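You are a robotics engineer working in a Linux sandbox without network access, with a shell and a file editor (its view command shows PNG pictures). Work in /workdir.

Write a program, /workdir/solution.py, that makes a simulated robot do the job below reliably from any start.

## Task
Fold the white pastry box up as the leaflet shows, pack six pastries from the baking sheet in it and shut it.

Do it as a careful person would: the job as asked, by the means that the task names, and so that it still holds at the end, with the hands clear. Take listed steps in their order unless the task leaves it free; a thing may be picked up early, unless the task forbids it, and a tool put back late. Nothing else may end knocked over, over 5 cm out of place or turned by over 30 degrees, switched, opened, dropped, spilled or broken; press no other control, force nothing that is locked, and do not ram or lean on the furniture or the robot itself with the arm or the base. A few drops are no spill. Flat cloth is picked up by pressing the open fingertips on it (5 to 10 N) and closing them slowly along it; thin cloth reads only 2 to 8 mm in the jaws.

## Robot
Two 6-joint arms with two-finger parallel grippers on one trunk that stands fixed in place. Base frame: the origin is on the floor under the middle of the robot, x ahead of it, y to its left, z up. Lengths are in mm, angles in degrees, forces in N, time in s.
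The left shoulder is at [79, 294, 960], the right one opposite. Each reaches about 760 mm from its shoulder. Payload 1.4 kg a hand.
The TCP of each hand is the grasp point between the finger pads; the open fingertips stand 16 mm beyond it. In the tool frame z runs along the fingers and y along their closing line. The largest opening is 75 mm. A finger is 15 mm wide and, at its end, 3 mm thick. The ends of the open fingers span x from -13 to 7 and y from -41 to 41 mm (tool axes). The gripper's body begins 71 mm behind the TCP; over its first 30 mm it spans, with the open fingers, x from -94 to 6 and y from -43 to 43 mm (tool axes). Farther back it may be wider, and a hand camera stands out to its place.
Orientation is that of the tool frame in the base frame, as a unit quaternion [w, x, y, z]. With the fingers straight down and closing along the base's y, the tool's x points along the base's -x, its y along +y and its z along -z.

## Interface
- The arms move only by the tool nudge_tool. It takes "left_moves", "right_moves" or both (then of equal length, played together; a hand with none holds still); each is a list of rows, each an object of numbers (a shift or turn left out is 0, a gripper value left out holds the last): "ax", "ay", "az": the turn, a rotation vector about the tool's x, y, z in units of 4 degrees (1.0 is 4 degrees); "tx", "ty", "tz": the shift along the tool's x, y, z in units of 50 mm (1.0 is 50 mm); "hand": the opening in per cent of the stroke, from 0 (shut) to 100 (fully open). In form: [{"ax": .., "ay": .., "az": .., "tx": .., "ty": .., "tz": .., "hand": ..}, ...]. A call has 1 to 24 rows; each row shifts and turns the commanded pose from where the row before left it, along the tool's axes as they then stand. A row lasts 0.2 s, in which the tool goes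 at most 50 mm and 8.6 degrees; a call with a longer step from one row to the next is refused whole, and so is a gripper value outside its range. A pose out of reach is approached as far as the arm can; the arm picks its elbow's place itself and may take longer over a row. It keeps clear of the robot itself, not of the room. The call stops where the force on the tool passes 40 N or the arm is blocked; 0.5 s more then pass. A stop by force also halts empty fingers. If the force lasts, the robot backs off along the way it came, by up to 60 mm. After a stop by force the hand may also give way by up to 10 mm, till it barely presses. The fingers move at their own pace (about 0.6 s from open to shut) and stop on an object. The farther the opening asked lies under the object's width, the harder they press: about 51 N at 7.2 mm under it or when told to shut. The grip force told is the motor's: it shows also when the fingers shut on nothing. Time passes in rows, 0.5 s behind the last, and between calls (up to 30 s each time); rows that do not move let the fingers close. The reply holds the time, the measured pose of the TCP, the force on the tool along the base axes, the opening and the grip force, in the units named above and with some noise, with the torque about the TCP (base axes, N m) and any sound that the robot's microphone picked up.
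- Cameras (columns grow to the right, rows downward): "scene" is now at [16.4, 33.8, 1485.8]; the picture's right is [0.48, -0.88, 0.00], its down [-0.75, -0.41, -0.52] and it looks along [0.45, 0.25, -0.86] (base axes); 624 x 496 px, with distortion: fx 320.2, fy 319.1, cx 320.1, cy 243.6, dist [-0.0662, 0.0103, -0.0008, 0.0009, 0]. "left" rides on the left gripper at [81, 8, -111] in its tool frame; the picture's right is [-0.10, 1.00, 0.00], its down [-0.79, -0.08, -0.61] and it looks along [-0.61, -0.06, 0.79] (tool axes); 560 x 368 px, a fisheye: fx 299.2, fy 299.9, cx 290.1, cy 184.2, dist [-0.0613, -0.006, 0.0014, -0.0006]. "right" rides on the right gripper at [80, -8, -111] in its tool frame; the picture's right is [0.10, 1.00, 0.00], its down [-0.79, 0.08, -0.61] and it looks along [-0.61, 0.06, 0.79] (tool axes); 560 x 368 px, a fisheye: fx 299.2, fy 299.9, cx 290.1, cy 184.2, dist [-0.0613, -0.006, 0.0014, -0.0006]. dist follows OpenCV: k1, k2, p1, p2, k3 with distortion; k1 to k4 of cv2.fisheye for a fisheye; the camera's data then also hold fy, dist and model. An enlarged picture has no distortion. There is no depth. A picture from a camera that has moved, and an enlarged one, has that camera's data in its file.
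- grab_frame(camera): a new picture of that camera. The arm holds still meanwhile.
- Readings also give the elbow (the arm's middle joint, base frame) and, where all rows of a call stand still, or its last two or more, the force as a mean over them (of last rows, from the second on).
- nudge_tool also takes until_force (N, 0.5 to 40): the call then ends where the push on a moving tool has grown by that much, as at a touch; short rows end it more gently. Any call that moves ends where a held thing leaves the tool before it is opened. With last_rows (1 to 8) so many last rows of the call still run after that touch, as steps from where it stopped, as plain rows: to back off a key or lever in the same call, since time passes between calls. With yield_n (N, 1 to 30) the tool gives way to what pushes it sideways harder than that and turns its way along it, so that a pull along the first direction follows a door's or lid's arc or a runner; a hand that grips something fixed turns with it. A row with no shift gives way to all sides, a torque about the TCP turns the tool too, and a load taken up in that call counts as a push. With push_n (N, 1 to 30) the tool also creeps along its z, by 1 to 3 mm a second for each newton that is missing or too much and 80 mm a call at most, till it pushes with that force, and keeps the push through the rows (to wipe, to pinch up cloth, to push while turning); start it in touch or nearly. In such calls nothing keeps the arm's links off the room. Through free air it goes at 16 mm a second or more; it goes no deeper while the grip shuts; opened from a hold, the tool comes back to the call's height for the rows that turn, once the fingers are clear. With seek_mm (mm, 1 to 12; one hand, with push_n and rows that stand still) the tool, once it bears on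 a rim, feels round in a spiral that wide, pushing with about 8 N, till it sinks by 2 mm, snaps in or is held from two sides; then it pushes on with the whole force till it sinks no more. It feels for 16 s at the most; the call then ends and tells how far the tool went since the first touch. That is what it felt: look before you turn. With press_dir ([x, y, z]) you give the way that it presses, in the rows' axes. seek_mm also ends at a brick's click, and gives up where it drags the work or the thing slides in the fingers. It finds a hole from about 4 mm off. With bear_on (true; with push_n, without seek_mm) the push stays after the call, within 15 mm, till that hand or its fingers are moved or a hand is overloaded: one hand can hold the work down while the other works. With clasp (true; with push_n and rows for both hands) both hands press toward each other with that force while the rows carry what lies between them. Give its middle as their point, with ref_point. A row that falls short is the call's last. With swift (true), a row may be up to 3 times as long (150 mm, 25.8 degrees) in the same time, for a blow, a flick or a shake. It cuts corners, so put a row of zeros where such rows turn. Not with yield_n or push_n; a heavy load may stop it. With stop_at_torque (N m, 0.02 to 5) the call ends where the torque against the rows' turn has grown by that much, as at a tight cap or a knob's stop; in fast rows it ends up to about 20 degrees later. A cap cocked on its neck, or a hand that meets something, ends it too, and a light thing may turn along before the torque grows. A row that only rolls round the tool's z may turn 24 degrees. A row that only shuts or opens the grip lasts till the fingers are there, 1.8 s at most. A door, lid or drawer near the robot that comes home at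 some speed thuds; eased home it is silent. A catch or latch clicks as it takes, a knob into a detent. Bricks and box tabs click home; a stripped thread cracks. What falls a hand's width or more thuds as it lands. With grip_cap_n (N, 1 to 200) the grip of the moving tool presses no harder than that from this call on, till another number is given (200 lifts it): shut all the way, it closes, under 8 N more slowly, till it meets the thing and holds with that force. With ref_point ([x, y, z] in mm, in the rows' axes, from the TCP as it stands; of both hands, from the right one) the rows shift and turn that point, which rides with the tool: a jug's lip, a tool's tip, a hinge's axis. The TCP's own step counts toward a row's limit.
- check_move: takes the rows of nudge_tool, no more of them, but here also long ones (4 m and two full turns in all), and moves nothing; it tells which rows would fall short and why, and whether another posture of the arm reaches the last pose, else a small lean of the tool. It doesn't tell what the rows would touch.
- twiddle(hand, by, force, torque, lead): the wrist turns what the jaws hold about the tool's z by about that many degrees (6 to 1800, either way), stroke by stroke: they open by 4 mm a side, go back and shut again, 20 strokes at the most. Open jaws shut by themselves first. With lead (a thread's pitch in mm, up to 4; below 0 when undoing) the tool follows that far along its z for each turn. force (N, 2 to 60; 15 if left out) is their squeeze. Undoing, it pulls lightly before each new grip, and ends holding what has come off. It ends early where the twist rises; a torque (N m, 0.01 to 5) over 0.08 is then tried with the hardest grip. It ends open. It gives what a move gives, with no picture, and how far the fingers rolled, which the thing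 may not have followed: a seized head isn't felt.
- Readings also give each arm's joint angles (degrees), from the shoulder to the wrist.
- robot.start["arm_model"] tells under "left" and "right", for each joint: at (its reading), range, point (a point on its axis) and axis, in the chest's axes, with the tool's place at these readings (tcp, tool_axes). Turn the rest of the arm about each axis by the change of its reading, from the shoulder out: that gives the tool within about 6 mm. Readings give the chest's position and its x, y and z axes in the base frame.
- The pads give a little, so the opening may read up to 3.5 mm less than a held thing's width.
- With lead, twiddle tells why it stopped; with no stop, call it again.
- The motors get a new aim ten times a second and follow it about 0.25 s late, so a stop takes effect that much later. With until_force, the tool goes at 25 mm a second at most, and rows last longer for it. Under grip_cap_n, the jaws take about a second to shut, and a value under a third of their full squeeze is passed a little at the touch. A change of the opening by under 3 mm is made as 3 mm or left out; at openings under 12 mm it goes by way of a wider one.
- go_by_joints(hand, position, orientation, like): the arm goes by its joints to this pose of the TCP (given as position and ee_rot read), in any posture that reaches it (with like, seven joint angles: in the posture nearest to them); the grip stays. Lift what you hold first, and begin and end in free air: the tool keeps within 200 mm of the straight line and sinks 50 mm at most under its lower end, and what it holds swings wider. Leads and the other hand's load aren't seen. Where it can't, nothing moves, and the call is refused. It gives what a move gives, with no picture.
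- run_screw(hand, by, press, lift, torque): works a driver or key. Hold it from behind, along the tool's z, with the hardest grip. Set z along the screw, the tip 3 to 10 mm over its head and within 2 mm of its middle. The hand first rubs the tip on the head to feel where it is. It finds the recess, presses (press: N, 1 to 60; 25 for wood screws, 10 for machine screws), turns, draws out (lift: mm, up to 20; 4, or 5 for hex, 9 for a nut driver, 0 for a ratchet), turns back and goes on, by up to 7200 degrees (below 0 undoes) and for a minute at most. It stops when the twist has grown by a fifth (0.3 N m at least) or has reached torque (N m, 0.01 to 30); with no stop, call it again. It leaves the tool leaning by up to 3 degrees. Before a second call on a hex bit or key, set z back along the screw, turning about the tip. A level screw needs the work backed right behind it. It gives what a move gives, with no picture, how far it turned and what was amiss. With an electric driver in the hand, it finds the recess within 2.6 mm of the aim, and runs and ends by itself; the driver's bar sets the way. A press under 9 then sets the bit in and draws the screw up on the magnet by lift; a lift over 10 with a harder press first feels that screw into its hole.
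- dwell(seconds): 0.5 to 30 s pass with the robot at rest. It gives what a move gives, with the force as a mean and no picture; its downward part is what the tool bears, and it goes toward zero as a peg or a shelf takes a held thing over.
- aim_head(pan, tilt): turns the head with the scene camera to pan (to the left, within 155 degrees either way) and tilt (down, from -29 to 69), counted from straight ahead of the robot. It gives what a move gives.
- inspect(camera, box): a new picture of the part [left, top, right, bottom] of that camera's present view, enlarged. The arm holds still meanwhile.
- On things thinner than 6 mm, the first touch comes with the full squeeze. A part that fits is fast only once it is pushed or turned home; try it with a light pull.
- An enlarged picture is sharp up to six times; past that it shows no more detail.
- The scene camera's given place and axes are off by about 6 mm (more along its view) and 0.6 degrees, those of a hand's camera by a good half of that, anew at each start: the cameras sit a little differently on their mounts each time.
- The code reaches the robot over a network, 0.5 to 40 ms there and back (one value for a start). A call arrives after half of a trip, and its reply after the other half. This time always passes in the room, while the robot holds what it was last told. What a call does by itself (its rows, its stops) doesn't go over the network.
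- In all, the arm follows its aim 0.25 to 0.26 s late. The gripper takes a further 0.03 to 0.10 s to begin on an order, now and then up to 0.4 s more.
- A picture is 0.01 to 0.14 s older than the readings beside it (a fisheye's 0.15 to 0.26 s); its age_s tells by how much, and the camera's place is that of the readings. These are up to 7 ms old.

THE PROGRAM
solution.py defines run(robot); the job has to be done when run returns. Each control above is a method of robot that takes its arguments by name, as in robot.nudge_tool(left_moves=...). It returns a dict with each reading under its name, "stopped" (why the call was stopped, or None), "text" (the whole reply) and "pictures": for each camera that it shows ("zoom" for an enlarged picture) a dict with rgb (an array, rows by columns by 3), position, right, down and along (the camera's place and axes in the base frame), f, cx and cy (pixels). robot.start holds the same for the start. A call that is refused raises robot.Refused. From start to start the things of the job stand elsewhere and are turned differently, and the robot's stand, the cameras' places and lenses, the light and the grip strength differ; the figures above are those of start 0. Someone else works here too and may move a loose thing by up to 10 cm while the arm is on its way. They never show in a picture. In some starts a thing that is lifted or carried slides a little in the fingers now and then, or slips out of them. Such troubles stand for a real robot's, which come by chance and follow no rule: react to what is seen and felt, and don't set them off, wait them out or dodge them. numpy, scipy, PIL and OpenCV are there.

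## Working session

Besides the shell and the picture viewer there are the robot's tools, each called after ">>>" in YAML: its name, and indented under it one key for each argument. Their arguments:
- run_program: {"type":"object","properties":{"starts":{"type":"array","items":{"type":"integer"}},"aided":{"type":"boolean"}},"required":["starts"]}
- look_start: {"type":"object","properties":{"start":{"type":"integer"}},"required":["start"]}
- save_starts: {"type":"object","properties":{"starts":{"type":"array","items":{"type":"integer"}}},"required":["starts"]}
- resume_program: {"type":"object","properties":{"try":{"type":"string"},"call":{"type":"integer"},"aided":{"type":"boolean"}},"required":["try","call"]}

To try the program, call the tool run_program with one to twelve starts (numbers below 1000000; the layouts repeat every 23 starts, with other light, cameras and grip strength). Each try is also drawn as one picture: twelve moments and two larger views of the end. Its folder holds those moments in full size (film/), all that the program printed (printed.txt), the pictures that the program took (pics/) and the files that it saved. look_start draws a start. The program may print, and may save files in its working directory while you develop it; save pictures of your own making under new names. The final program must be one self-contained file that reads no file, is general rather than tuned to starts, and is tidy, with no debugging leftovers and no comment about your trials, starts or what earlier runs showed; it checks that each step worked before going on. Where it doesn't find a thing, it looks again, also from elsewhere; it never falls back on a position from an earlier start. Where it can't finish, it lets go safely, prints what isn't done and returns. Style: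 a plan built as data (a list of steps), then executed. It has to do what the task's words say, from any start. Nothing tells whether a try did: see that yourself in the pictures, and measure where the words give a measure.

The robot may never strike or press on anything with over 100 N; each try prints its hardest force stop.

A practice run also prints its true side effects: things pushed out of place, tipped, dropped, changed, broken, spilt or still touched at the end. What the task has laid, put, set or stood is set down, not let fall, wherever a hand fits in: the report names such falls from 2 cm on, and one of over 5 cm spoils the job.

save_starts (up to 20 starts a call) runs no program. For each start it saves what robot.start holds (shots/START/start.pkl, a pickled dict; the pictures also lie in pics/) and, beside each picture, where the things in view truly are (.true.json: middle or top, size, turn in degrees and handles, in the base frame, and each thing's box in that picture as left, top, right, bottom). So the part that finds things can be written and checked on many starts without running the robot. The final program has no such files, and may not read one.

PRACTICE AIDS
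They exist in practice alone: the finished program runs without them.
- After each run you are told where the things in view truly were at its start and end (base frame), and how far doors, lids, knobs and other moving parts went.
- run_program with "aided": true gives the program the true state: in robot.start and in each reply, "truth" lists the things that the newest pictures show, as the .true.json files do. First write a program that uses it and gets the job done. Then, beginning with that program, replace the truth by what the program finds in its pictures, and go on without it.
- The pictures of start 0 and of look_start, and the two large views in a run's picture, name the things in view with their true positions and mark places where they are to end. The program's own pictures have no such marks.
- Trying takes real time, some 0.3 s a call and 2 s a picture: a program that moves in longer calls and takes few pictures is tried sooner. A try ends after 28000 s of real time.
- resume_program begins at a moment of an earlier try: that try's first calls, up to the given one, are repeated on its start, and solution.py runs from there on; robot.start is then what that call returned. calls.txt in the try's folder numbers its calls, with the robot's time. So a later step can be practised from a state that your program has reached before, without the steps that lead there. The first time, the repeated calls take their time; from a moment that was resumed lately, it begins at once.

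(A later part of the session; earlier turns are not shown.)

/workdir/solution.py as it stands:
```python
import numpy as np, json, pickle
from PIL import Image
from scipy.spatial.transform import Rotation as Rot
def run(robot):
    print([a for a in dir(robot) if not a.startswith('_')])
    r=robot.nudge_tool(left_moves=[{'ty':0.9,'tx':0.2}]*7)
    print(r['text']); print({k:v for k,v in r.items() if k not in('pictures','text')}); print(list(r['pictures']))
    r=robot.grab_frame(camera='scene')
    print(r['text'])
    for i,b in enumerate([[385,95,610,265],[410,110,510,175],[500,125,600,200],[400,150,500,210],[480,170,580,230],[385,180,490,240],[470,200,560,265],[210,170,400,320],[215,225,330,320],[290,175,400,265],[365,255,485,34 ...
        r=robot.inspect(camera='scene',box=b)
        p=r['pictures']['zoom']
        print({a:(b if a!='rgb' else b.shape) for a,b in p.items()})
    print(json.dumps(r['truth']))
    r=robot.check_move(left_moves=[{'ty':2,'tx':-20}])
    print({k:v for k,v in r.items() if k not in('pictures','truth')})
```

>>> run_program:
  starts: [0]
  aided: true

```text
start 0: the program ran to its end; ended at 3 s after 14 calls; force stops 0; side effects: none; picture: runs/004_start0/film.png
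truly, at the start (base frame, mm): white pastry box middle [367.0, 307.0, 741.0], turned -106.0 degrees; pastry middle [379.0, -146.0, 753.0], turned 140.0 degrees; white pastry box inside top [369.0, 307.0, 743.0], turned -106.0 degrees; pastry middle [450.0, -115.0, 753.0], turned -2.0 degrees; pastry middle [420.0, -43.0, 753.0], turned 89.0 degrees; pastry middle [317.0, -2.0, 753.0], turned 67.0 degrees; pastry middle [389.0, 28.0, 753.0], turned -26.0 degrees; pastry middle [348.0, -74.0, 753.0], turned -33.0 degrees; white pastry box right side middle [334.0, 188.0, 741.0], turned to 0.0 degrees (shut 90.0, open 0.0); white pastry box right front ear middle [238.0, 215.0, 741.0], turned to -0.0 degrees (shut 90.0, open 0.0); white pastry box right back ear middle [428.0, 162.0, 741.0], turned to 0.0 degrees (shut 90.0, open 0.0); white pastry box front wall middle [272.0, 333.0, 741.0], turned to -0.0 degrees (shut 90.0, open 0.0); white pastry box back wall middle [462.0, 281.0, 741.0], turned to -0.0 degrees (shut 90.0, open 0.0); white pastry box wall top middle [249.0, 340.0, 741.0], turned to -0.0 degrees (shut 90.0, open 0.0); white pastry box inner wall middle [225.0, 347.0, 741.0], turned to 0.0 degrees (shut 90.0, open 0.0); white pastry box right lid wing middle [524.0, 146.0, 741.0], turned to 0.0 degrees (shut 90.0, open 0.0)
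truly, at the end (base frame, mm): white pastry box middle [367.0, 307.0, 741.0], turned -106.0 degrees; pastry middle [379.0, -146.0, 753.0], turned 140.0 degrees; white pastry box inside top [369.0, 307.0, 743.0], turned -106.0 degrees; pastry middle [450.0, -115.0, 753.0], turned -2.0 degrees; pastry middle [420.0, -43.0, 753.0], turned 89.0 degrees; pastry middle [317.0, -2.0, 753.0], turned 67.0 degrees; pastry middle [389.0, 28.0, 753.0], turned -26.0 degrees; pastry middle [348.0, -74.0, 753.0], turned -33.0 degrees; white pastry box left front ear middle [303.0, 452.0, 741.0], turned to -0.0 degrees (shut 90.0, open 0.0); white pastry box left side middle [400.0, 426.0, 741.0], turned to 0.0 degrees (shut 90.0, open 0.0); white pastry box inner wall middle [225.0, 347.0, 741.0], turned to 0.0 degrees (shut 90.0, open 0.0); white pastry box wall top middle [249.0, 340.0, 741.0], turned to -0.0 degrees (shut 90.0, open 0.0); white pastry box front wall middle [272.0, 333.0, 741.0], turned to -0.0 degrees (shut 90.0, open 0.0); white pastry box left back ear middle [494.0, 399.0, 741.0], turned to 0.0 degrees (shut 90.0, open 0.0); white pastry box right front ear middle [238.0, 215.0, 741.0], turned to -0.0 degrees (shut 90.0, open 0.0); white pastry box back wall middle [462.0, 281.0, 741.0], turned to -0.0 degrees (shut 90.0, open 0.0)
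truly, parts that move: white pastry box right side turns from 90 (shut) to 0 (open) degrees: 0 at the start, 0 to 0 on the way, 0 at the end; white pastry box right front ear turns from 90 (shut) to 0 (open) degrees: -0 at the start, -0 to -0 on the way, -0 at the end; white pastry box right back ear turns from 90 (shut) to 0 (open) degrees: 0 at the start, 0 to 0 on the way, 0 at the end; white pastry box front wall turns from 90 (shut) to 0 (open) degrees: -0 at the start, -0 to -0 on the way, -0 at the end; white pastry box back wall turns from 90 (shut) to 0 (open) degrees: -0 at the start, -0 to -0 on the way, -0 at the end; white pastry box wall top turns from 90 (shut) to 0 (open) degrees: -0 at the start, -0 to -0 on the way, -0 at the end; white pastry box inner wall turns from 90 (shut) to 0 (open) degrees: 0 at the start, 0 to 0 on the way, 0 at the end; white pastry box right lid wing turns from 90 (shut) to 0 (open) degrees: 0 at the start, 0 to 0 on the way, 0 at the end
9.0, "tilt": 0, "foot_top_z": [744.0, 763.0]}, {"name": "pastry", "centre": [317.0, -2.0, 753.0], "size": [43.0, 42.0, 19.0], "yaw": 67.0, "tilt": 0, "foot_top_z": [744.0, 763.0]}, {"name": "pastry", "centre": [389.0, 28.0, 753.0], "size": [43.0, 42.0, 19.0], "yaw": -26.0, "tilt": 0, "foot_top_z": [744.0, 763.0]}, {"name": "pastry", "centre": [348.0, -74.0, 753.0], "size": [43.0, 42.0, 19.0], "yaw": -33.0, "tilt": 0, "foot_top_z": [744.0, 763.0]}, {"name": "white pastry box left front ear", "centre": [303.0, 452.0, 741.0], "handles": [[281.0, 449.0, 741.0]], "moves": "turns", "axis": [0.27, 0.96, 0.0], "pivot": [330.0, 446.0, 741.0], "now": -0.0, "shut_open": [90.0, 0.0]}, {"name": "white pastry box left side", "centre": [400.0, 426.0, 741.0], "moves": "turns", "axis": [0.96, -0.27, 0.0],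 "pivot": [394.0, 405.0, 741.0], "now": 0.0, "shut_open": [90.0, 0.0]}, {"name": "white pastry box inner wall", "centre": [225.0, 347.0, 741.0], "handles": [[212.0, 350.0, 741.0]], "moves": "turns", "axis": [0.27, 0.96, 0.0], "pivot": [245.0, 341.0, 741.0], "now": 0.0, "shut_open": [90.0, 0.0]}, {"name": "white pastry box wall top", "centre": [249.0, 340.0, 741.0], "moves": "turns", "axis": [0.27, 0.96, 0.0], "pivot": [252.0, 339.0, 741.0], "now": -0.0, "shut_open": [90.0, 0.0]}, {"name": "white pastry box front wall", "centre": [272.0, 333.0, 741.0], "moves": "turns", "axis": [0.27, 0.96, 0.0], "pivot": [293.0, 328.0, 741.0], "now": -0.0, "shut_open": [90.0, 0.0]}, {"name": "white pastry box left back ear", "centre": [494.0, 399.0, 741.0], "handles": [[509.0, 386.0, 741.0]], "moves": "turns", "axis": [-0.27, -0.96, 0.0], "pivot": [471.0, 407.0, 741.0], "now": 0.0, "shut_open": [90.0, 0.0]}, {"name": "white pastry box right front ear", "centre": [238.0, 215.0, 741.0], "handles": [[219.0, 225.0, 741.0]], "moves": "turns", "axis": [0.27, 0.96, 0.0], "pivot": [264.0, 207.0, 741.0], "now": -0.0, "shut_open": [90.0, 0.0]}, {"name": "white pastry box back wall", "centre": [462.0, 281.0, 741.0], "moves": "turns", "axis": [-0.27, -0.96, 0.0], "pivot": [441.0, 286.0, 741.0], "now": -0.0, "shut_open": [90.0, 0.0]}]
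{'stopped': None, 'text': 'left hand would fall short: row 1 (row 1: joint 4 at its end (1 is at the shoulder); short by 882.0 mm and 0.0 degrees; no clear posture reaches the last pose from here)', 'left hand would fall short': 'row 1 (row 1: joint 4 at its end (1 is at the shoulder); short by 882.0 mm and 0.0 degrees; no clear posture reaches the last pose from here)'}
```

```bash
cd /workdir/runs/004_start0; ls -R . | head -60; cut -c1-600 printed.txt | head -70; cat calls.txt
```

```text
.:
calls.txt
film
film.png
pics
printed.txt
solution.py

./film:
00_0s.png
01_0s.png
02_0s.png
03_2s.png
04_2s.png
05_2s.png
06_2s.png
07_2s.png
08_2s.png
09_3s.png
10_3s.png
11_3s.png

./pics:
000_left.json
000_left.png
000_right.json
000_right.png
000_scene.json
000_scene.png
002_scene.json
002_scene.png
003_zoom.json
003_zoom.png
004_zoom.json
004_zoom.png
005_zoom.json
005_zoom.png
006_zoom.json
006_zoom.png
007_zoom.json
007_zoom.png
008_zoom.json
008_zoom.png
009_zoom.json
009_zoom.png
010_zoom.json
010_zoom.png
011_zoom.json
011_zoom.png
012_zoom.json
012_zoom.png
013_zoom.json
013_zoom.png
['Refused', 'start']
time_s: 2.0
left_position: [264.8, 522.4, 970.9]
left_ee_rot: [-0.001, 0.0, 1.0, 0.005]
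left_contact_force: [-2.2, -2.4, -1.6]
left_wrist_torque: [0.04, -0.02, 0.04]
left_finger_gap: 75.0
left_gripper_force: 0.1
left_joint angles: [-41.5, 13.2, 0.0, 91.9, 74.6, 90.5, -41.4]
left_elbow: [120.1, 352.9, 1217.1]
right_position: [284.9, -426.5, 988.8]
right_ee_rot: [-0.001, 0.001, 1.0, -0.007]
right_contact_force: [0.4, -0.2, 0.3]
right_wrist_torque: [0.02, -0.03, 0.02]
right_finger_gap: 75.0
right_gripper_force: 0.1
right_joint angles: [-24.8, 5.2, 0.0, 97.1, 77.4, 90.8, -24.7]
right_elbow: [99.9, -317.9, 1223.1]
left joints allow a turn about the tool's z of: [70.0, -170.0]
chest position: [-0.1, 0.0, 959.9]
chest axes: [[1.0, 0.0001, 0.0], [-0.0001, 1.0, 0.0], [0.0, 0.0, 1.0]]
head pan, tilt: [28.5, 58.9]
{'stopped': None, 'time_s': 2.0, 'left_position': [264.8, 522.4, 970.9], 'left_ee_rot': [-0.001, 0.0, 1.0, 0.005], 'left_contact_force': [-2.2, -2.4, -1.6], 'left_wrist_torque': [0.04, -0.02, 0.04], 'left_finger_gap': 75.0, 'left_gripper_force': 0.1, 'left_joint angles': [-41.5, 13.2, 0.0, 91.9, 74.6, 90.5, -41.4], 'left_elbow': [120.1, 352.9, 1217.1], 'right_position': [284.9, -426.5, 988.8], 'right_ee_rot': [-0.001, 0.001, 1.0, -0.007], 'right_contact_force': [0.4, -0.2, 0.3], 'right_wrist_torque': [0.02, -0.03, 0.02], 'right_finger_gap': 75.0, 'right_gripper_force': 0.1, 'right_joint angles
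[]
taken
{'position': array([  16.4,   33.8, 1485.8]), 'right': array([ 0.4766, -0.8791,  0.    ]), 'down': array([-0.7526, -0.408 , -0.5168]), 'along': array([ 0.4543,  0.2463, -0.8561]), 'f': 821.4, 'cx': -166.9, 'cy': 422.1, 'age_s': 0.027, 'rgb': (497, 624, 3)}
{'position': array([  16.4,   33.8, 1485.8]), 'right': array([ 0.4765, -0.8792,  0.    ]), 'down': array([-0.7527, -0.408 , -0.5168]), 'along': array([ 0.4543,  0.2463, -0.8561]), 'f': 1894.2, 'cx': -535.6, 'cy': 862.3, 'age_s': 0.044, 'rgb': (497, 624, 3)}
{'position': array([  16.4,   33.9, 1485.8]), 'right': array([ 0.4765, -0.8792,  0.    ]), 'down': array([-0.7527, -0.408 , -0.5168]), 'along': array([ 0.4543,  0.2463, -0.8561]), 'f': 1785.2, 'cx': -1023.6, 'cy': 722.3, 'age_s': 0.028, 'rgb': (497, 624, 3)}
{'position': array([  16.4,   33.8, 1485.8]), 'right': array([ 0.4765, -0.8792,  0.    ]), 'down': array([-0.7527, -0.408 , -0.5168]), 'along': array([ 0.4543,  0.2463, -0.8561]), 'f': 1919.0, 'cx': -480.6, 'cy': 637.7, 'age_s': 0.022, 'rgb': (497, 624, 3)}
{'position': array([  16.4,   33.8, 1485.8]), 'right': array([ 0.4765, -0.8792,  0.    ]), 'down': array([-0.7527, -0.408 , -0.5168]), 'along': array([ 0.4543,  0.2463, -0.8561]), 'f': 1832.8, 'cx': -929.3, 'cy': 508.0, 'age_s': 0.048, 'rgb': (497, 624, 3)}
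{'position': array([  16.4,   33.8, 1485.8]), 'right': array([ 0.4765, -0.8792,  0.    ]), 'down': array([-0.7527, -0.408 , -0.5168]), 'along': array([ 0.4543,  0.2463, -0.8561]), 'f': 1846.6, 'cx': -375.1, 'cy': 446.2, 'age_s': 0.022, 'rgb': (497, 624, 3)}
{'position': array([  16.4,   33.8, 1485.8]), 'right': array([ 0.4765, -0.8792,  0.    ]), 'down': array([-0.7527, -0.408 , -0.5168]), 'along': array([ 0.4543,  0.2463, -0.8561]), 'f': 2068.5, 'cx': -981.5, 'cy': 321.8, 'age_s': 0.049, 'rgb': (497, 624, 3)}
{'position': array([  16.4,   33.8, 1485.8]), 'right': array([ 0.4765, -0.8792,  0.    ]), 'down': array([-0.7527, -0.4079, -0.5168]), 'along': array([ 0.4543,  0.2463, -0.8561]), 'f': 1040.6, 'cx': 362.4, 'cy': 243.4, 'age_s': 0.033, 'rgb': (497, 624, 3)}
{'position': array([  16.4,   33.8, 1485.8]), 'right': array([ 0.4765, -0.8792,  0.    ]), 'down': array([-0.7527, -0.4079, -0.5168]), 'along': array([ 0.4543,  0.2463, -0.8561]), 'f': 1649.5, 'cx': 560.5, 'cy': 96.6, 'age_s': 0.039, 'rgb': (497, 624, 3)}
{'position': array([  16.4,   33.8, 1485.8]), 'right': array([ 0.4765, -0.8792,  0.    ]), 'down': array([-0.7527, -0.4079, -0.5168]), 'along': array([ 0.4543,  0.2463, -0.8561]), 'f': 1751.7, 'cx': 174.7, 'cy': 378.4, 'age_s': 0.023, 'rgb': (497, 624, 3)}
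{'position': array([  16.4,   33.8, 1485.8]), 'right': array([ 0.4765, -0.8792,  0.    ]), 'down': array([-0.7527, -0.4079, -0.5168]), 'along': array([ 0.4543,  0.2463, -0.8561]), 'f': 1615.1, 'cx': -227.0, 'cy': -43.6, 'age_s': 0.04, 'rgb': (497, 624, 3)}
[{"name": "white pastry box", "centre": [367.0, 307.0, 741.0], "size": [203.0, 153.0, 3.0], "yaw": -106.0, "tilt": 0, "foot_top_z": [740.0, 743.0]}, {"name": "pastry", "centre": [379.0, -146.0, 753.0], "size": [43.0, 42.0, 19.0], "yaw": 140.0, "tilt": 0, "foot_top_z": [744.0, 763.0]}, {"name": "white pastry box inside", "top": [369.0, 307.0, 743.0], "size": [176.0, 116.0], "yaw": -106.0}, {"name": "pastry", "centre": [450.0, -115.0, 753.0], "size": [43.0, 42.0, 19.0], "yaw": -2.0, "tilt": 0, "foot_top_z": [744.0, 763.0]}, {"name": "pastry", "centre": [420.0, -43.0, 753.0], "size": [43.0, 42.0,
{'stopped': None, 'text': 'left hand would fall short: row 1 (row 1: joint 4 at its end (1 is at the shoulder); short by 882.0 mm and 0.0 degrees; no clear posture reaches the last pose from here)', 'left hand would fall short': 'row 1 (row 1: joint 4 at its end (1 is at the shoulder); short by 882.0 mm and 0.0 degrees; no clear posture reaches the last pose from here)'}
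1 2.0 s nudge_tool
2 2.0 s grab_frame
3 2.1 s inspect
4 2.1 s inspect
5 2.2 s inspect
6 2.2 s inspect
7 2.3 s inspect
8 2.3 s inspect
9 2.4 s inspect
10 2.4 s inspect
11 2.5 s inspect
12 2.5 s inspect
13 2.6 s inspect
14 2.6 s check_move
```

```bash
cd /workdir/runs/004_start0/pics; python3 -c "
from PIL import Image
W=Image.new('RGB',(624*3,497*2))
for i,k in enumerate([4,6,8,5,7,9]):
    W.paste(Image.open(f'{k:03d}_zoom.png'),(624*(i%3),497*(i//3)))
W.save('/tmp/m0.png')
W=Image.new('RGB',(624*2,497*2))
for i,k in enumerate([10,11,12,13]):
    W.paste(Image.open(f'{k:03d}_zoom.png'),(624*(i%2),497*(i//2)))
W.save('/tmp/m1.png')
"
```

```text
(no output)
```

View /tmp/m0.png

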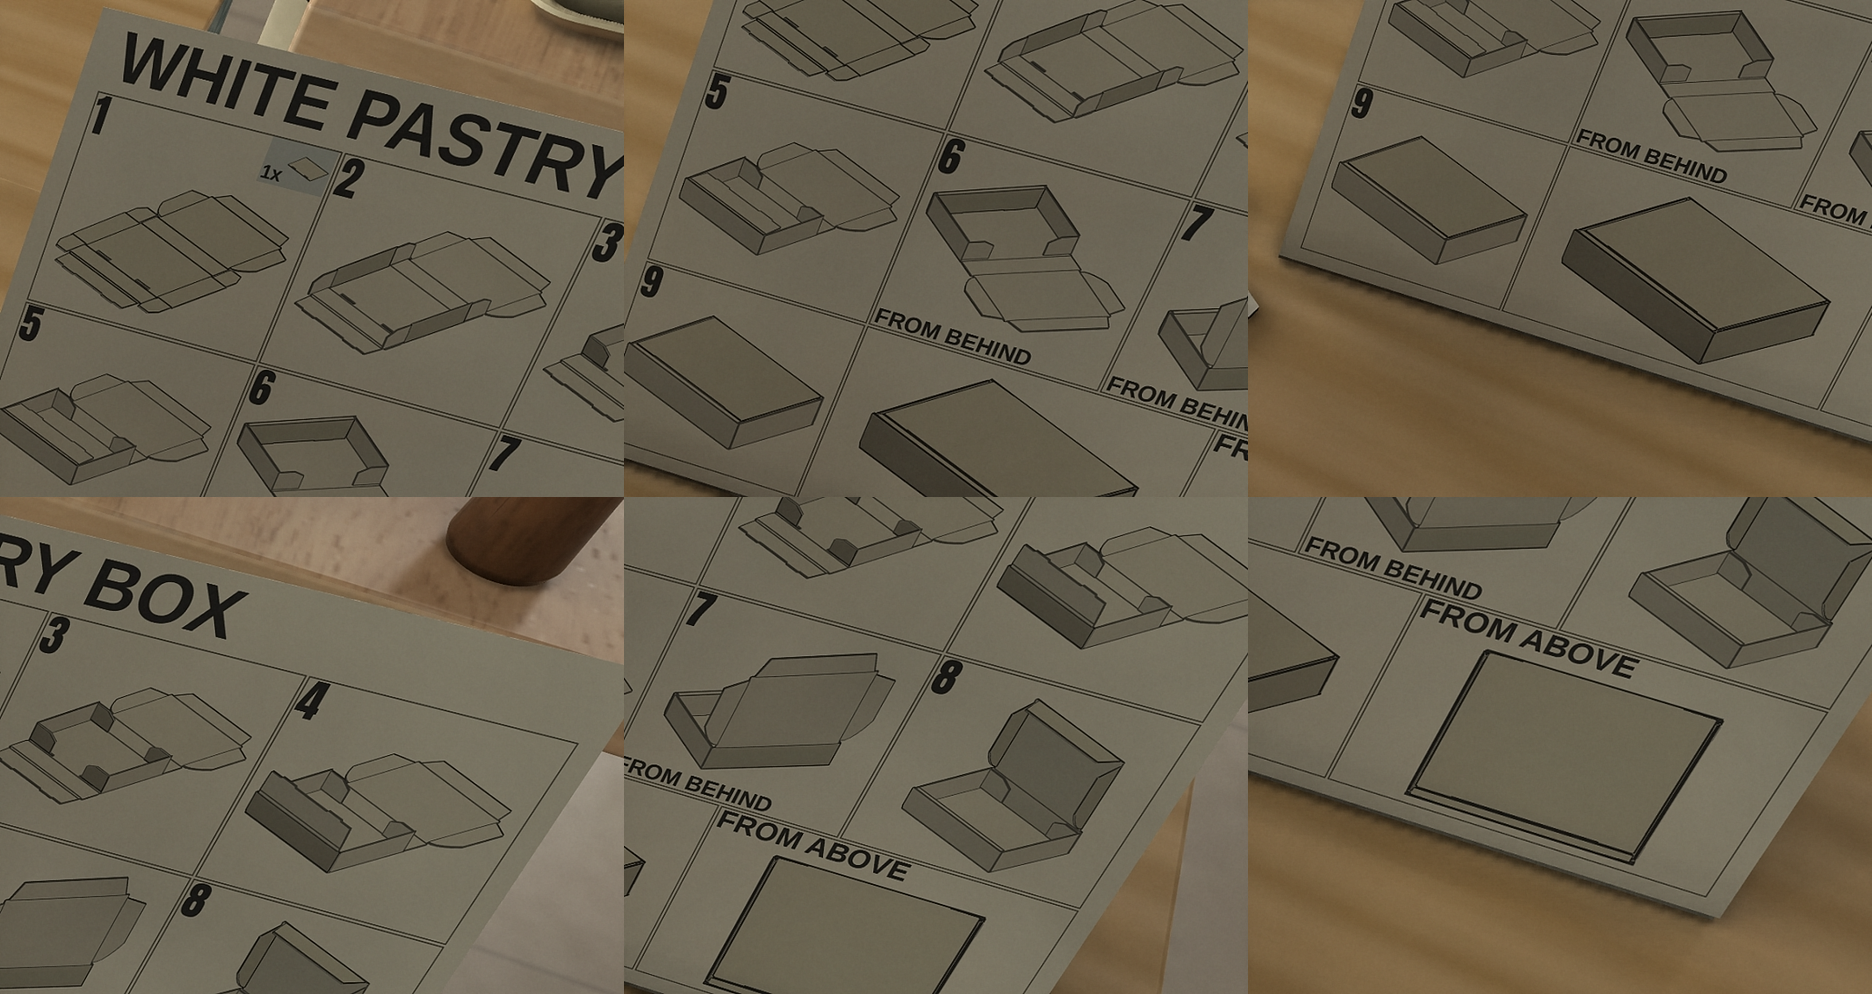

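View /tmp/m1.png

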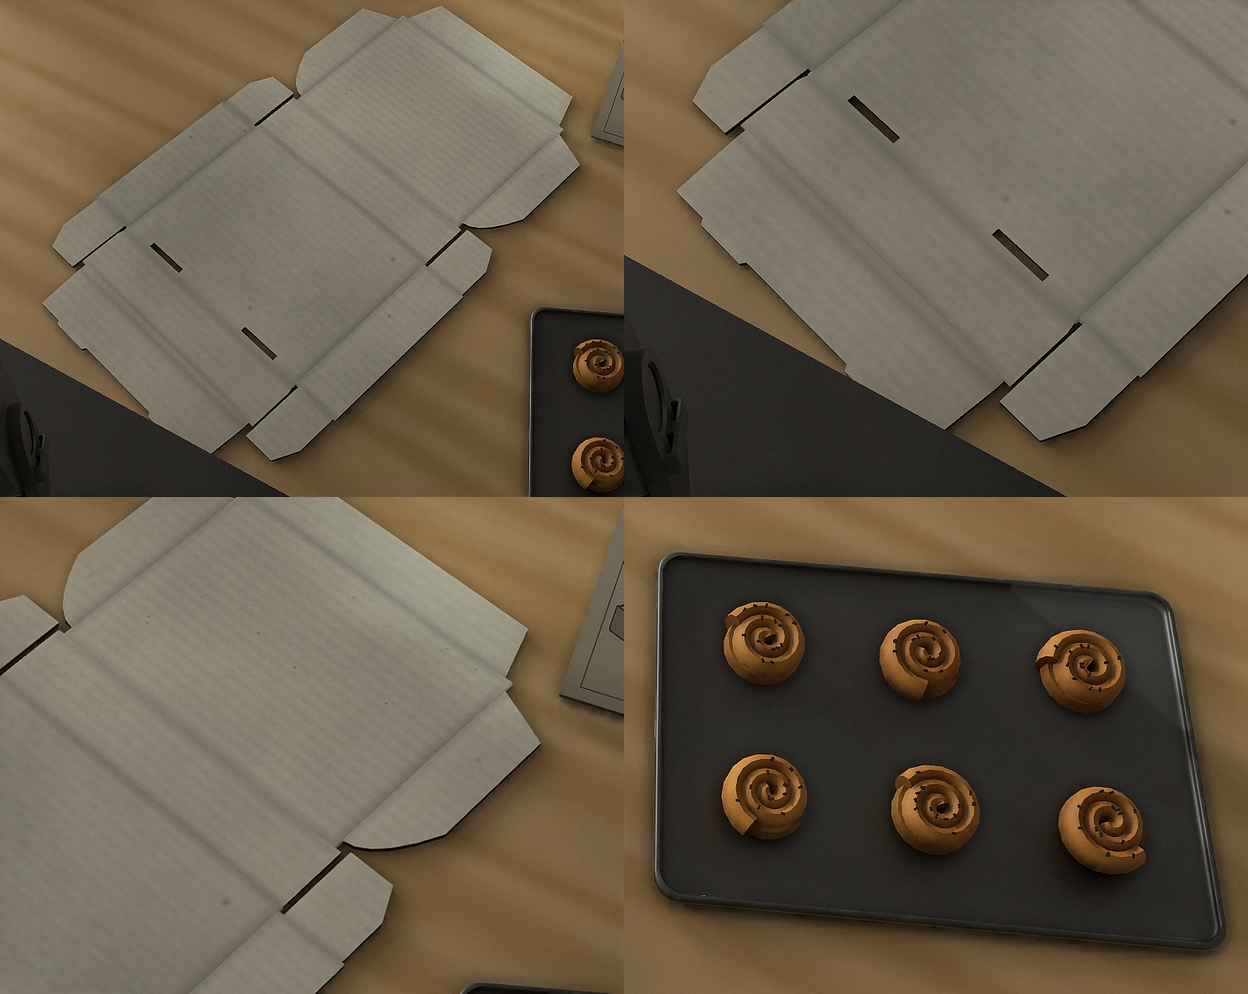

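```bash
mkdir -p /workdir/dev; cd /workdir/dev; cat > lib0.py <<'E'
import numpy as np, json, pickle, cv2, time, os
from scipy.spatial.transform import Rotation as Rot
np.set_printoptions(precision=1,suppress=True,linewidth=200)
def quatR(q): return Rot.from_quat([q[1],q[2],q[3],q[0]]).as_matrix()
def rotv(v): return Rot.from_rotvec(np.radians(v)).as_matrix()
def logR(R): return np.degrees(Rot.from_matrix(R).as_rotvec())
DOWN=np.diag([-1.,1,-1])
def ori(yaw=0,pitch=0,roll=0):
    "yaw about z; pitch>0: fingers point away along heading; roll about tool z"
    return rotv([0,0,yaw])@rotv([0,-pitch,0])@DOWN@rotv([0,0,roll])
class Bot:
    def __init__(s,robot):
        s.r=robot; s.last=robot.start; s.cmd={}
        for h in('left','right'): s.cmd[h]=s.pose(h)
    def pose(s,h): return np.array(s.last[h+'_position'],float),quatR(s.last[h+'_ee_rot'])
    def rows(s,h,p,R,n,hand=None):
        p0,R0=s.cmd[h]; w=logR(R0.T@R); out=[]
        for i in range(n):
            Ri=R0@rotv(w*i/n); d=Ri.T@(p-p0)/n/50; a=w/n/4
            row=dict(tx=d[0],ty=d[1],tz=d[2],ax=a[0],ay=a[1],az=a[2])
            if hand is not None: row['hand']=hand
            out.append({k:float(v) for k,v in row.items()})
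        s.cmd[h]=(np.array(p,float),R); return out
    def go(s,h,p,R=None,hand=None,step=40,**kw):
        p=np.array(p,float); p0,R0=s.cmd[h]
        if R is None: R=R0
        n=int(max(1,np.ceil(np.linalg.norm(p-p0)/step),np.ceil(np.linalg.norm(logR(R0.T@R))/8)))
        rows=s.rows(h,p,R,n,hand)
        for i in range(0,n,24):
            s.last=s.r.nudge_tool(**{h+'_moves':rows[i:i+24]},**kw)
            if s.last['stopped']: print('STOP',s.last['stopped']); break
        s.show(h)
        return s.last
    def show(s,h):
        p,R=s.pose(h); pc,Rc=s.cmd[h]
        print(f"t={s.last['time_s']}",h,'p',p,'err',p-pc,logR(R@Rc.T),'F',s.last[h+'_contact_force'],'gap',s.last[h+'_finger_gap'],'q',s.last[h+'_joint angles'])
    def pic(s,cam):
        r=s.r.grab_frame(camera=cam); s.truth=r.get('truth'); return r['pictures'][cam]
    def zoom(s,cam,box):
        r=s.r.inspect(camera=cam,box=[int(b) for b in box]); s.truth=r.get('truth'); return r['pictures']['zoom']
def project(c,P):
    P=np.atleast_2d(P)-c['position']; X=np.stack([P@c['right'],P@c['down'],P@c['along']],-1)
    x,y=X[:,0]/X[:,2],X[:,1]/X[:,2]; m=c.get('model')
    if m=='fisheye':
        r=np.hypot(X[:,0],X[:,1]); t=np.arctan2(r,X[:,2]); k=c['dist']
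        td=t*(1+k[0]*t**2+k[1]*t**4+k[2]*t**6+k[3]*t**8); x,y=X[:,0]/r*td,X[:,1]/r*td
    elif m=='radial':
        k1,k2,p1,p2,k3=c['dist']; r2=x*x+y*y; g=1+k1*r2+k2*r2**2+k3*r2**3
        x,y=x*g+2*p1*x*y+p2*(r2+2*x*x),y*g+p1*(r2+2*y*y)+2*p2*x*y
    return np.stack([c['f']*x+c['cx'],c.get('fy',c['f'])*y+c['cy']],-1)
E
cat > e1.py <<'E'
def run(robot):
    print(os.getcwd(), os.path.exists('/workdir/dev/lib0.py'))
    b=Bot(robot); t0=time.time()
    sc=robot.start['pictures']['scene']
    b.go('left',[330,200,900],ori(0))
    for i in range(3): b.go('left',[330,200,900])
    print('real',time.time()-t0)
    b.go('left',[330,60,1000],ori(-90,70,0))
    b.go('right',[330,-160,1000],ori(90,70,0))
    print('real',time.time()-t0)
    b.pic('left'); b.pic('right');b.pic('scene')
    print('real',time.time()-t0)
    def z(p):
        u=project(sc,p)[0]; b.zoom('scene',[u[0]-60,u[1]-48,u[0]+60,u[1]+48])
    z([330,90,1010])
    b.go('left',[330,60,1000],ori(-90,70,0),hand=0)
    b.go('left',[330,60,1000],ori(-90,70,0),hand=0)
    z([330,90,1010]); b.pic('left')
    b.go('left',[330,60,1000],ori(-90,70,90),hand=0)
    z([330,90,1010])
    b.go('left',[330,60,1000],ori(-90,70,90),hand=100)
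    z([330,90,1010])
    b.go('left',[330,60,1000],ori(-90,70,-90),hand=100)
    z([330,90,1010])
    print('real',time.time()-t0)
E
cat lib0.py e1.py > ../solution.py
```

```text
(no output)
```

>>> run_program:
  starts: [14]
  aided: true

```text
start 14: the program ran to its end; ended at 22 s after 20 calls; force stops 0; side effects: none; picture: runs/005_start14/film.png
truly, at the start (base frame, mm): white pastry box middle [467.0, 156.0, 741.0], turned -84.0 degrees; pastry middle [574.0, -159.0, 753.0], turned -93.0 degrees; white pastry box inside top [469.0, 156.0, 743.0], turned -84.0 degrees; pastry middle [468.0, -189.0, 753.0], turned -143.0 degrees; pastry middle [430.0, -257.0, 753.0], turned 101.0 degrees; pastry middle [506.0, -121.0, 753.0], turned 125.0 degrees; pastry middle [498.0, -295.0, 753.0], turned -166.0 degrees; pastry middle [536.0, -227.0, 753.0], turned 95.0 degrees; white pastry box inner wall middle [320.0, 140.0, 741.0], turned to 0.0 degrees (shut 90.0, open 0.0); white pastry box wall top middle [345.0, 142.0, 741.0], turned to -0.0 degrees (shut 90.0, open 0.0); white pastry box front wall middle [369.0, 145.0, 741.0], turned to -0.0 degrees (shut 90.0, open 0.0); white pastry box right front ear middle [381.0, 23.0, 741.0], turned to -0.0 degrees (shut 90.0, open 0.0); baking sheet middle [502.0, -208.0, 744.0], turned -119.0 degrees; white pastry box left front ear middle [354.0, 267.0, 741.0], turned to -0.0 degrees (shut 90.0, open 0.0); white pastry box right side middle [480.0, 33.0, 741.0], turned to 0.0 degrees (shut 90.0, open 0.0); white pastry box left side middle [454.0, 278.0, 741.0], turned to 0.0 degrees (shut 90.0, open 0.0)
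truly, at the end (base frame, mm): white pastry box middle [467.0, 156.0, 741.0], turned -84.0 degrees; pastry middle [574.0, -159.0, 753.0], turned -93.0 degrees; white pastry box inside top [469.0, 156.0, 743.0], turned -84.0 degrees; pastry middle [468.0, -189.0, 753.0], turned -143.0 degrees; pastry middle [430.0, -257.0, 753.0], turned 101.0 degrees; pastry middle [506.0, -121.0, 753.0], turned 125.0 degrees; pastry middle [498.0, -295.0, 753.0], turned -166.0 degrees; pastry middle [536.0, -227.0, 753.0], turned 95.0 degrees; white pastry box right front ear middle [381.0, 23.0, 741.0], turned to -0.0 degrees (shut 90.0, open 0.0); white pastry box inner wall middle [320.0, 140.0, 741.0], turned to 0.0 degrees (shut 90.0, open 0.0); white pastry box wall top middle [345.0, 142.0, 741.0], turned to -0.0 degrees (shut 90.0, open 0.0); white pastry box front wall middle [369.0, 145.0, 741.0], turned to -0.0 degrees (shut 90.0, open 0.0); white pastry box right side middle [480.0, 33.0, 741.0], turned to 0.0 degrees (shut 90.0, open 0.0); baking sheet middle [502.0, -208.0, 744.0], turned -119.0 degrees; white pastry box left front ear middle [354.0, 267.0, 741.0], turned to -0.0 degrees (shut 90.0, open 0.0); white pastry box right back ear middle [577.0, 44.0, 741.0], turned to 0.0 degrees (shut 90.0, open 0.0)
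truly, parts that move: white pastry box inner wall turns from 90 (shut) to 0 (open) degrees: 0 at the start, 0 to 0 on the way, 0 at the end; white pastry box wall top turns from 90 (shut) to 0 (open) degrees: -0 at the start, -0 to -0 on the way, -0 at the end; white pastry box front wall turns from 90 (shut) to 0 (open) degrees: -0 at the start, -0 to -0 on the way, -0 at the end; white pastry box right front ear turns from 90 (shut) to 0 (open) degrees: -0 at the start, -0 to -0 on the way, -0 at the end; white pastry box left front ear turns from 90 (shut) to 0 (open) degrees: -0 at the start, -0 to -0 on the way, -0 at the end; white pastry box right side turns from 90 (shut) to 0 (open) degrees: 0 at the start, 0 to 0 on the way, 0 at the end; white pastry box left side turns from 90 (shut) to 0 (open) degrees: 0 at the start, 0 to 0 on the way, 0 at the end; white pastry box left back ear turns from 90 (shut) to 0 (open) degrees: 0 at the start, 0 to 0 on the way, 0 at the end
/workdir/runs/005_start14 True
t=1.6 left p [331.  199.5 902.4] err [ 1.  -0.5  2.4] [ 0.  -0.2 -0.1] F [-0.5, -0.4, 0.5] gap 75.0 q [17.7, 14.9, 0.0, 105.5, 59.3, 90.0, 17.6]
t=2.3 left p [330.9 199.8 902.5] err [ 0.9 -0.2  2.5] [ 0.  -0.2  0. ] F [-0.4, -1.1, 0.6] gap 75.0 q [17.7, 14.9, 0.0, 105.5, 59.4, 90.1, 17.6]
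t=3.0 left p [330.8 199.8 902.5] err [ 0.8 -0.2  2.5] [ 0.  -0.2  0. ] F [0.1, -0.3, 0.6] gap 75.0 q [17.7, 14.9, 0.0, 105.5, 59.4, 90.1, 17.6]
t=3.8 left p [330.8 199.8 902.5] err [ 0.8 -0.2  2.5] [ 0.  -0.2  0. ] F [0.8, 0.4, 1.1] gap 75.0 q [17.7, 14.9, 0.0, 105.5, 59.4, 90.1, 17.6]
real 4.653832197189331
t=7.1 left p [327.4  61.7 998.1] err [-2.6  1.7 -1.9] [0.5 0.7 0.5] F [-2.2, 0.9, 0.6] gap 75.0 q [20.1, -6.0, 0.0, 126.0, 17.2, 28.6, -42.7]
t=10.4 right p [ 328.3 -160.5  999.3] err [-1.7 -0.5 -0.7] [-0.2  0.3  0. ] F [-3.0, 2.4, -2.3] gap 75.0 q [-0.3, 0.7, 0.0, 114.9, 65.4, 20.2, -90.8]
real 13.338791131973267
real 16.522594451904297
t=11.9 left p [329.5  61.1 999.6] err [-0.5  1.1 -0.4] [0.  0.3 0.3] F [-0.5, 0.7, 0.9] gap 0.0 q [19.9, -5.7, 0.0, 125.8, 16.7, 28.1, -42.9]
t=12.7 left p [329.5  61.2 999.6] err [-0.5  1.2 -0.4] [0.  0.3 0.3] F [0.7, -0.6, 0.0] gap 0.0 q [19.9, -5.7, 0.0, 125.8, 16.7, 28.1, -42.9]
t=15.5 left p [329.5  58.8 999.5] err [-0.5 -1.2 -0.5] [-0.2 12.7  4.9] F [-1.4, 0.8, 0.3] gap 0.0 q [21.4, -13.6, 0.0, 140.5, 7.6, 29.1, -117.3]
t=16.8 left p [329.2  59.2 999.2] err [-0.8 -0.8 -0.8] [-0.2 12.3  4.7] F [-0.1, 0.1, -1.8] gap 75.0 q [21.3, -13.6, 0.0, 140.7, 7.5, 29.0, -117.7]
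t=22.0 left p [ 330.1   57.6 1001.3] err [ 0.1 -2.4  1.3] [ 0.1 11.2  4.8] F [-0.9, 0.0, -0.3] gap 75.0 q [14.9, 7.1, 0.0, 123.2, 13.5, 25.1, 51.0]
real 34.27552580833435
```

```bash
cd /workdir/dev; cat > mont.py <<'E'
import sys,glob
from PIL import Image,ImageDraw
def mont(files,cols=3,out='/tmp/m.png',scale=1.0):
    ims=[Image.open(f).convert('RGB') for f in files]
    w=int(max(i.width for i in ims)*scale);h=int(max(i.height for i in ims)*scale)
    W=Image.new('RGB',(w*cols,h*((len(ims)+cols-1)//cols)))
    for k,(i,f) in enumerate(zip(ims,files)):
        i=i.resize((int(i.width*scale),int(i.height*scale)),Image.LANCZOS); ImageDraw.Draw(i).text((3,3),f.split('/')[-1],fill=(255,255,0))
        W.paste(i,(w*(k%cols),h*(k//cols)))
    W.save(out)
if __name__=='__main__':
    run=sorted(glob.glob('/workdir/runs/*'))[-1] if sys.argv[1]=='-' else glob.glob('/workdir/runs/%s*'%sys.argv[1])[0]
    cols=int(sys.argv[2]); scale=float(sys.argv[3]); files=[]
    for pat in sys.argv[4:]:
        files+=[f for f in sorted(glob.glob(run+'/pics/'+pat+'.png')) if '/000_' not in f or pat.startswith('000')] or sorted(glob.glob(run+'/'+pat+'.png'))
    mont(files,cols,scale=scale); print(run,len(files))
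E
python3 mont.py 005 3 1 '*zoom' '015_left' '014_left' '013_left' '012_left' '007_left' '008_right'; ls ../runs/005*/pics
```

```text
/workdir/runs/005_start14 6
000_left.json
000_left.png
000_right.json
000_right.png
000_scene.json
000_scene.png
008_left.json
008_left.png
009_right.json
009_right.png
010_scene.json
010_scene.png
011_zoom.json
011_zoom.png
014_zoom.json
014_zoom.png
015_left.json
015_left.png
017_zoom.json
017_zoom.png
020_zoom.json
020_zoom.png
023_zoom.json
023_zoom.png
```

View /tmp/m.png

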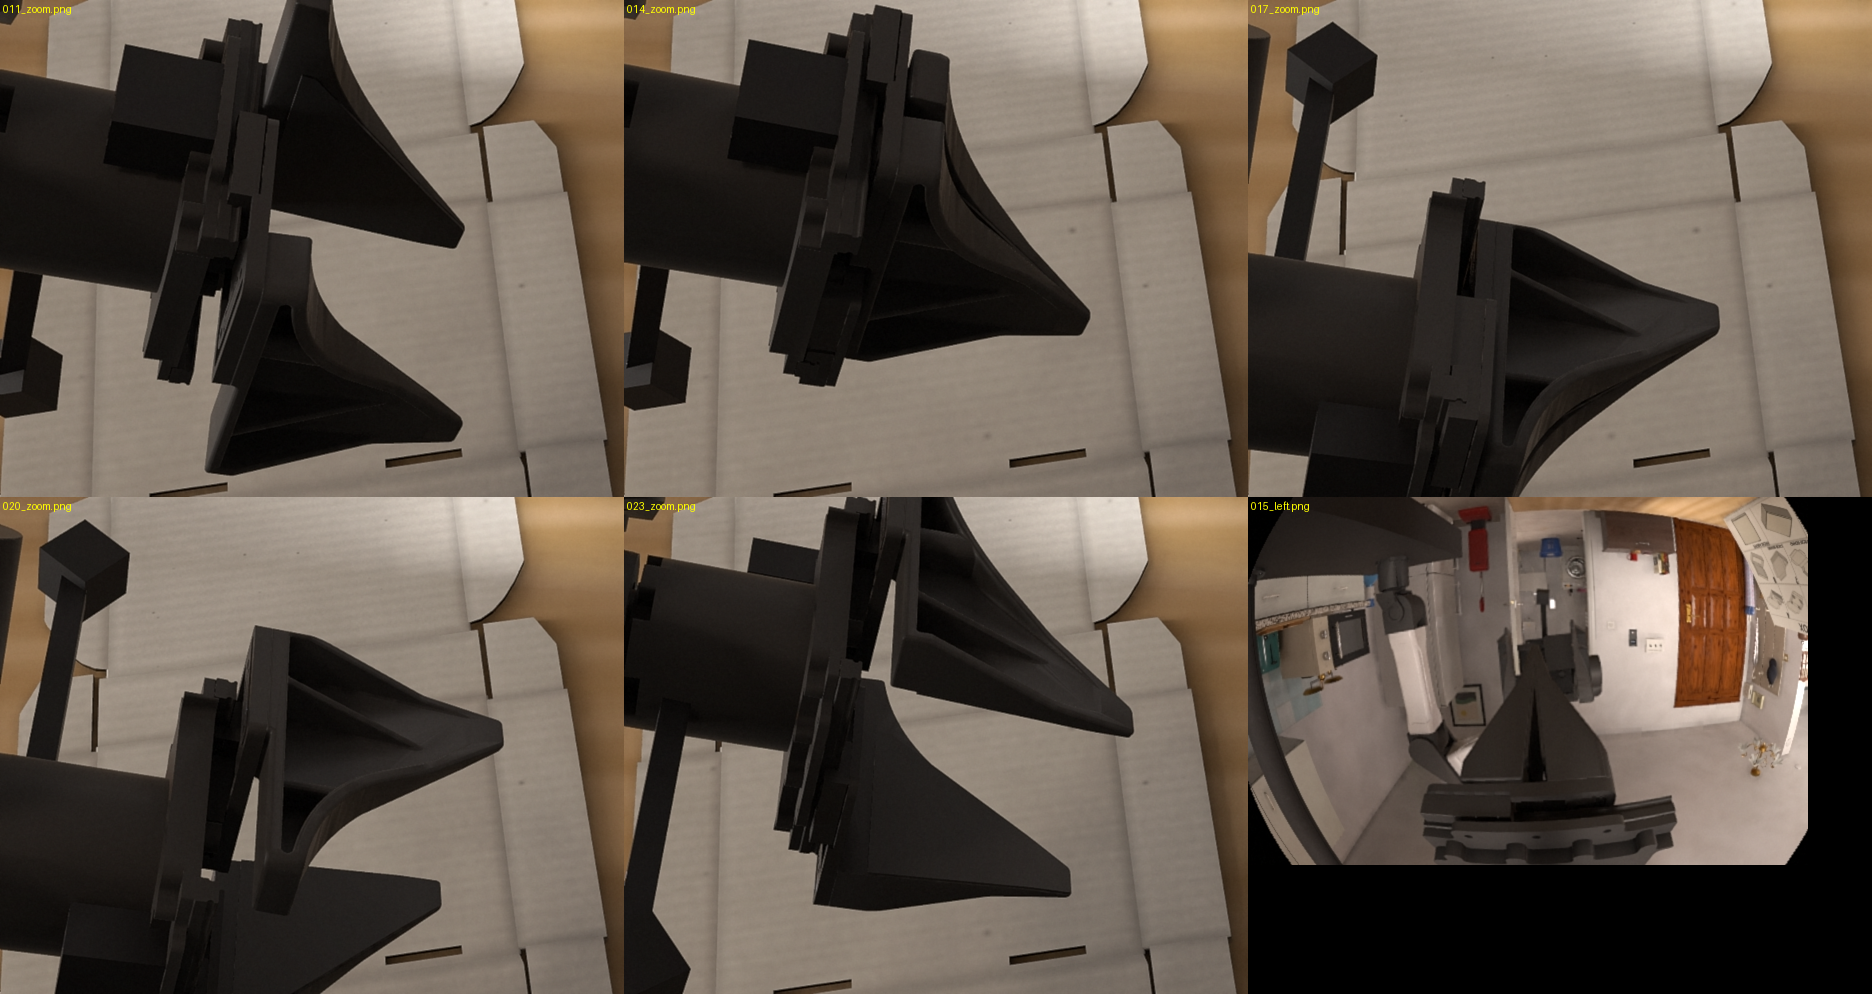

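```bash
cd /workdir/dev; cat >> lib0.py <<'E'
class Kin:
    def __init__(s,start,h):
        m=start['arm_model'][h]; k=[0,1,3,4,5,6]
        C=np.array(start['chest axes']).T; o=np.array(start['chest position'])
        s.at=np.array(m['at'])[k]; s.rng=np.array(m['range'])[k]
        s.pt=np.array(m['point'])[k]@C.T+o; s.ax=np.array(m['axis'])[k]@C.T
        s.ax/=np.linalg.norm(s.ax,axis=1)[:,None]
        s.p0=C@np.array(m['tcp'])+o; s.R0=Rot.from_matrix(C@np.array(m['tool_axes']).T).as_matrix()
    def fk(s,q,full=False):
        R=np.eye(3); t=np.zeros(3); P=[];A=[]
        for i in range(6):
            P.append(R@s.pt[i]+t); A.append(R@s.ax[i])
            Q=cv2.Rodrigues(s.ax[i]*np.radians(q[i]-s.at[i]))[0]
            t=t+R@(s.pt[i]-Q@s.pt[i]); R=R@Q
        p=R@s.p0+t
        return (p,R@s.R0,np.array(P),np.array(A)) if full else (p,R@s.R0)
    def ik(s,p,R,q=None,it=60):
        q=np.array(s.at if q is None else q,float)
        for _ in range(it):
            pp,RR,P,A=s.fk(q,True)
            e=np.r_[p-pp,200*cv2.Rodrigues(R@RR.T)[0].ravel()]
            if np.linalg.norm(e)<0.2: break
            J=np.vstack([np.cross(A,pp-P).T,200*A.T])
            d=np.degrees(np.linalg.solve(J.T@J+np.eye(6)*100,J.T@e))
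            d*=min(1,20/np.abs(d).max()); q=np.clip(q+d,s.rng[:,0],s.rng[:,1])
        return q,np.linalg.norm(e)
E
cat > e1.py <<'E'
def run(robot):
    b=Bot(robot)
    sc=robot.start['pictures']['scene']
    def z(p,w=50):
        u=project(sc,p)[0]; c=b.zoom('scene',[u[0]-w,u[1]-w*.8,u[0]+w,u[1]+w*.8]); out.append((c,b.pose('left'),b.last['left_finger_gap']))
    out=[]
    b.go('right',[250,-450,1000])
    p=np.array([380,60,1000.]); v=p+[0,40,0]-sc['position']; v/=np.linalg.norm(v)
    zt=np.array([0,-1,0.]); zt-=v*(zt@v); zt/=np.linalg.norm(zt)
    for y in (v,np.cross(v,zt),-v):
        R=np.c_[np.cross(y,zt),y,zt]
        for g in (0,100):
            b.go('left',p,R,hand=g); b.go('left',p,R,hand=g)
            z(p-30*zt,56)
            if g==0: z(p,25)
        z(p-130*zt,130)
    pickle.dump(out,open('fing.pkl','wb'))
E
cat lib0.py e1.py > ../solution.py
```

```text
(no output)
```

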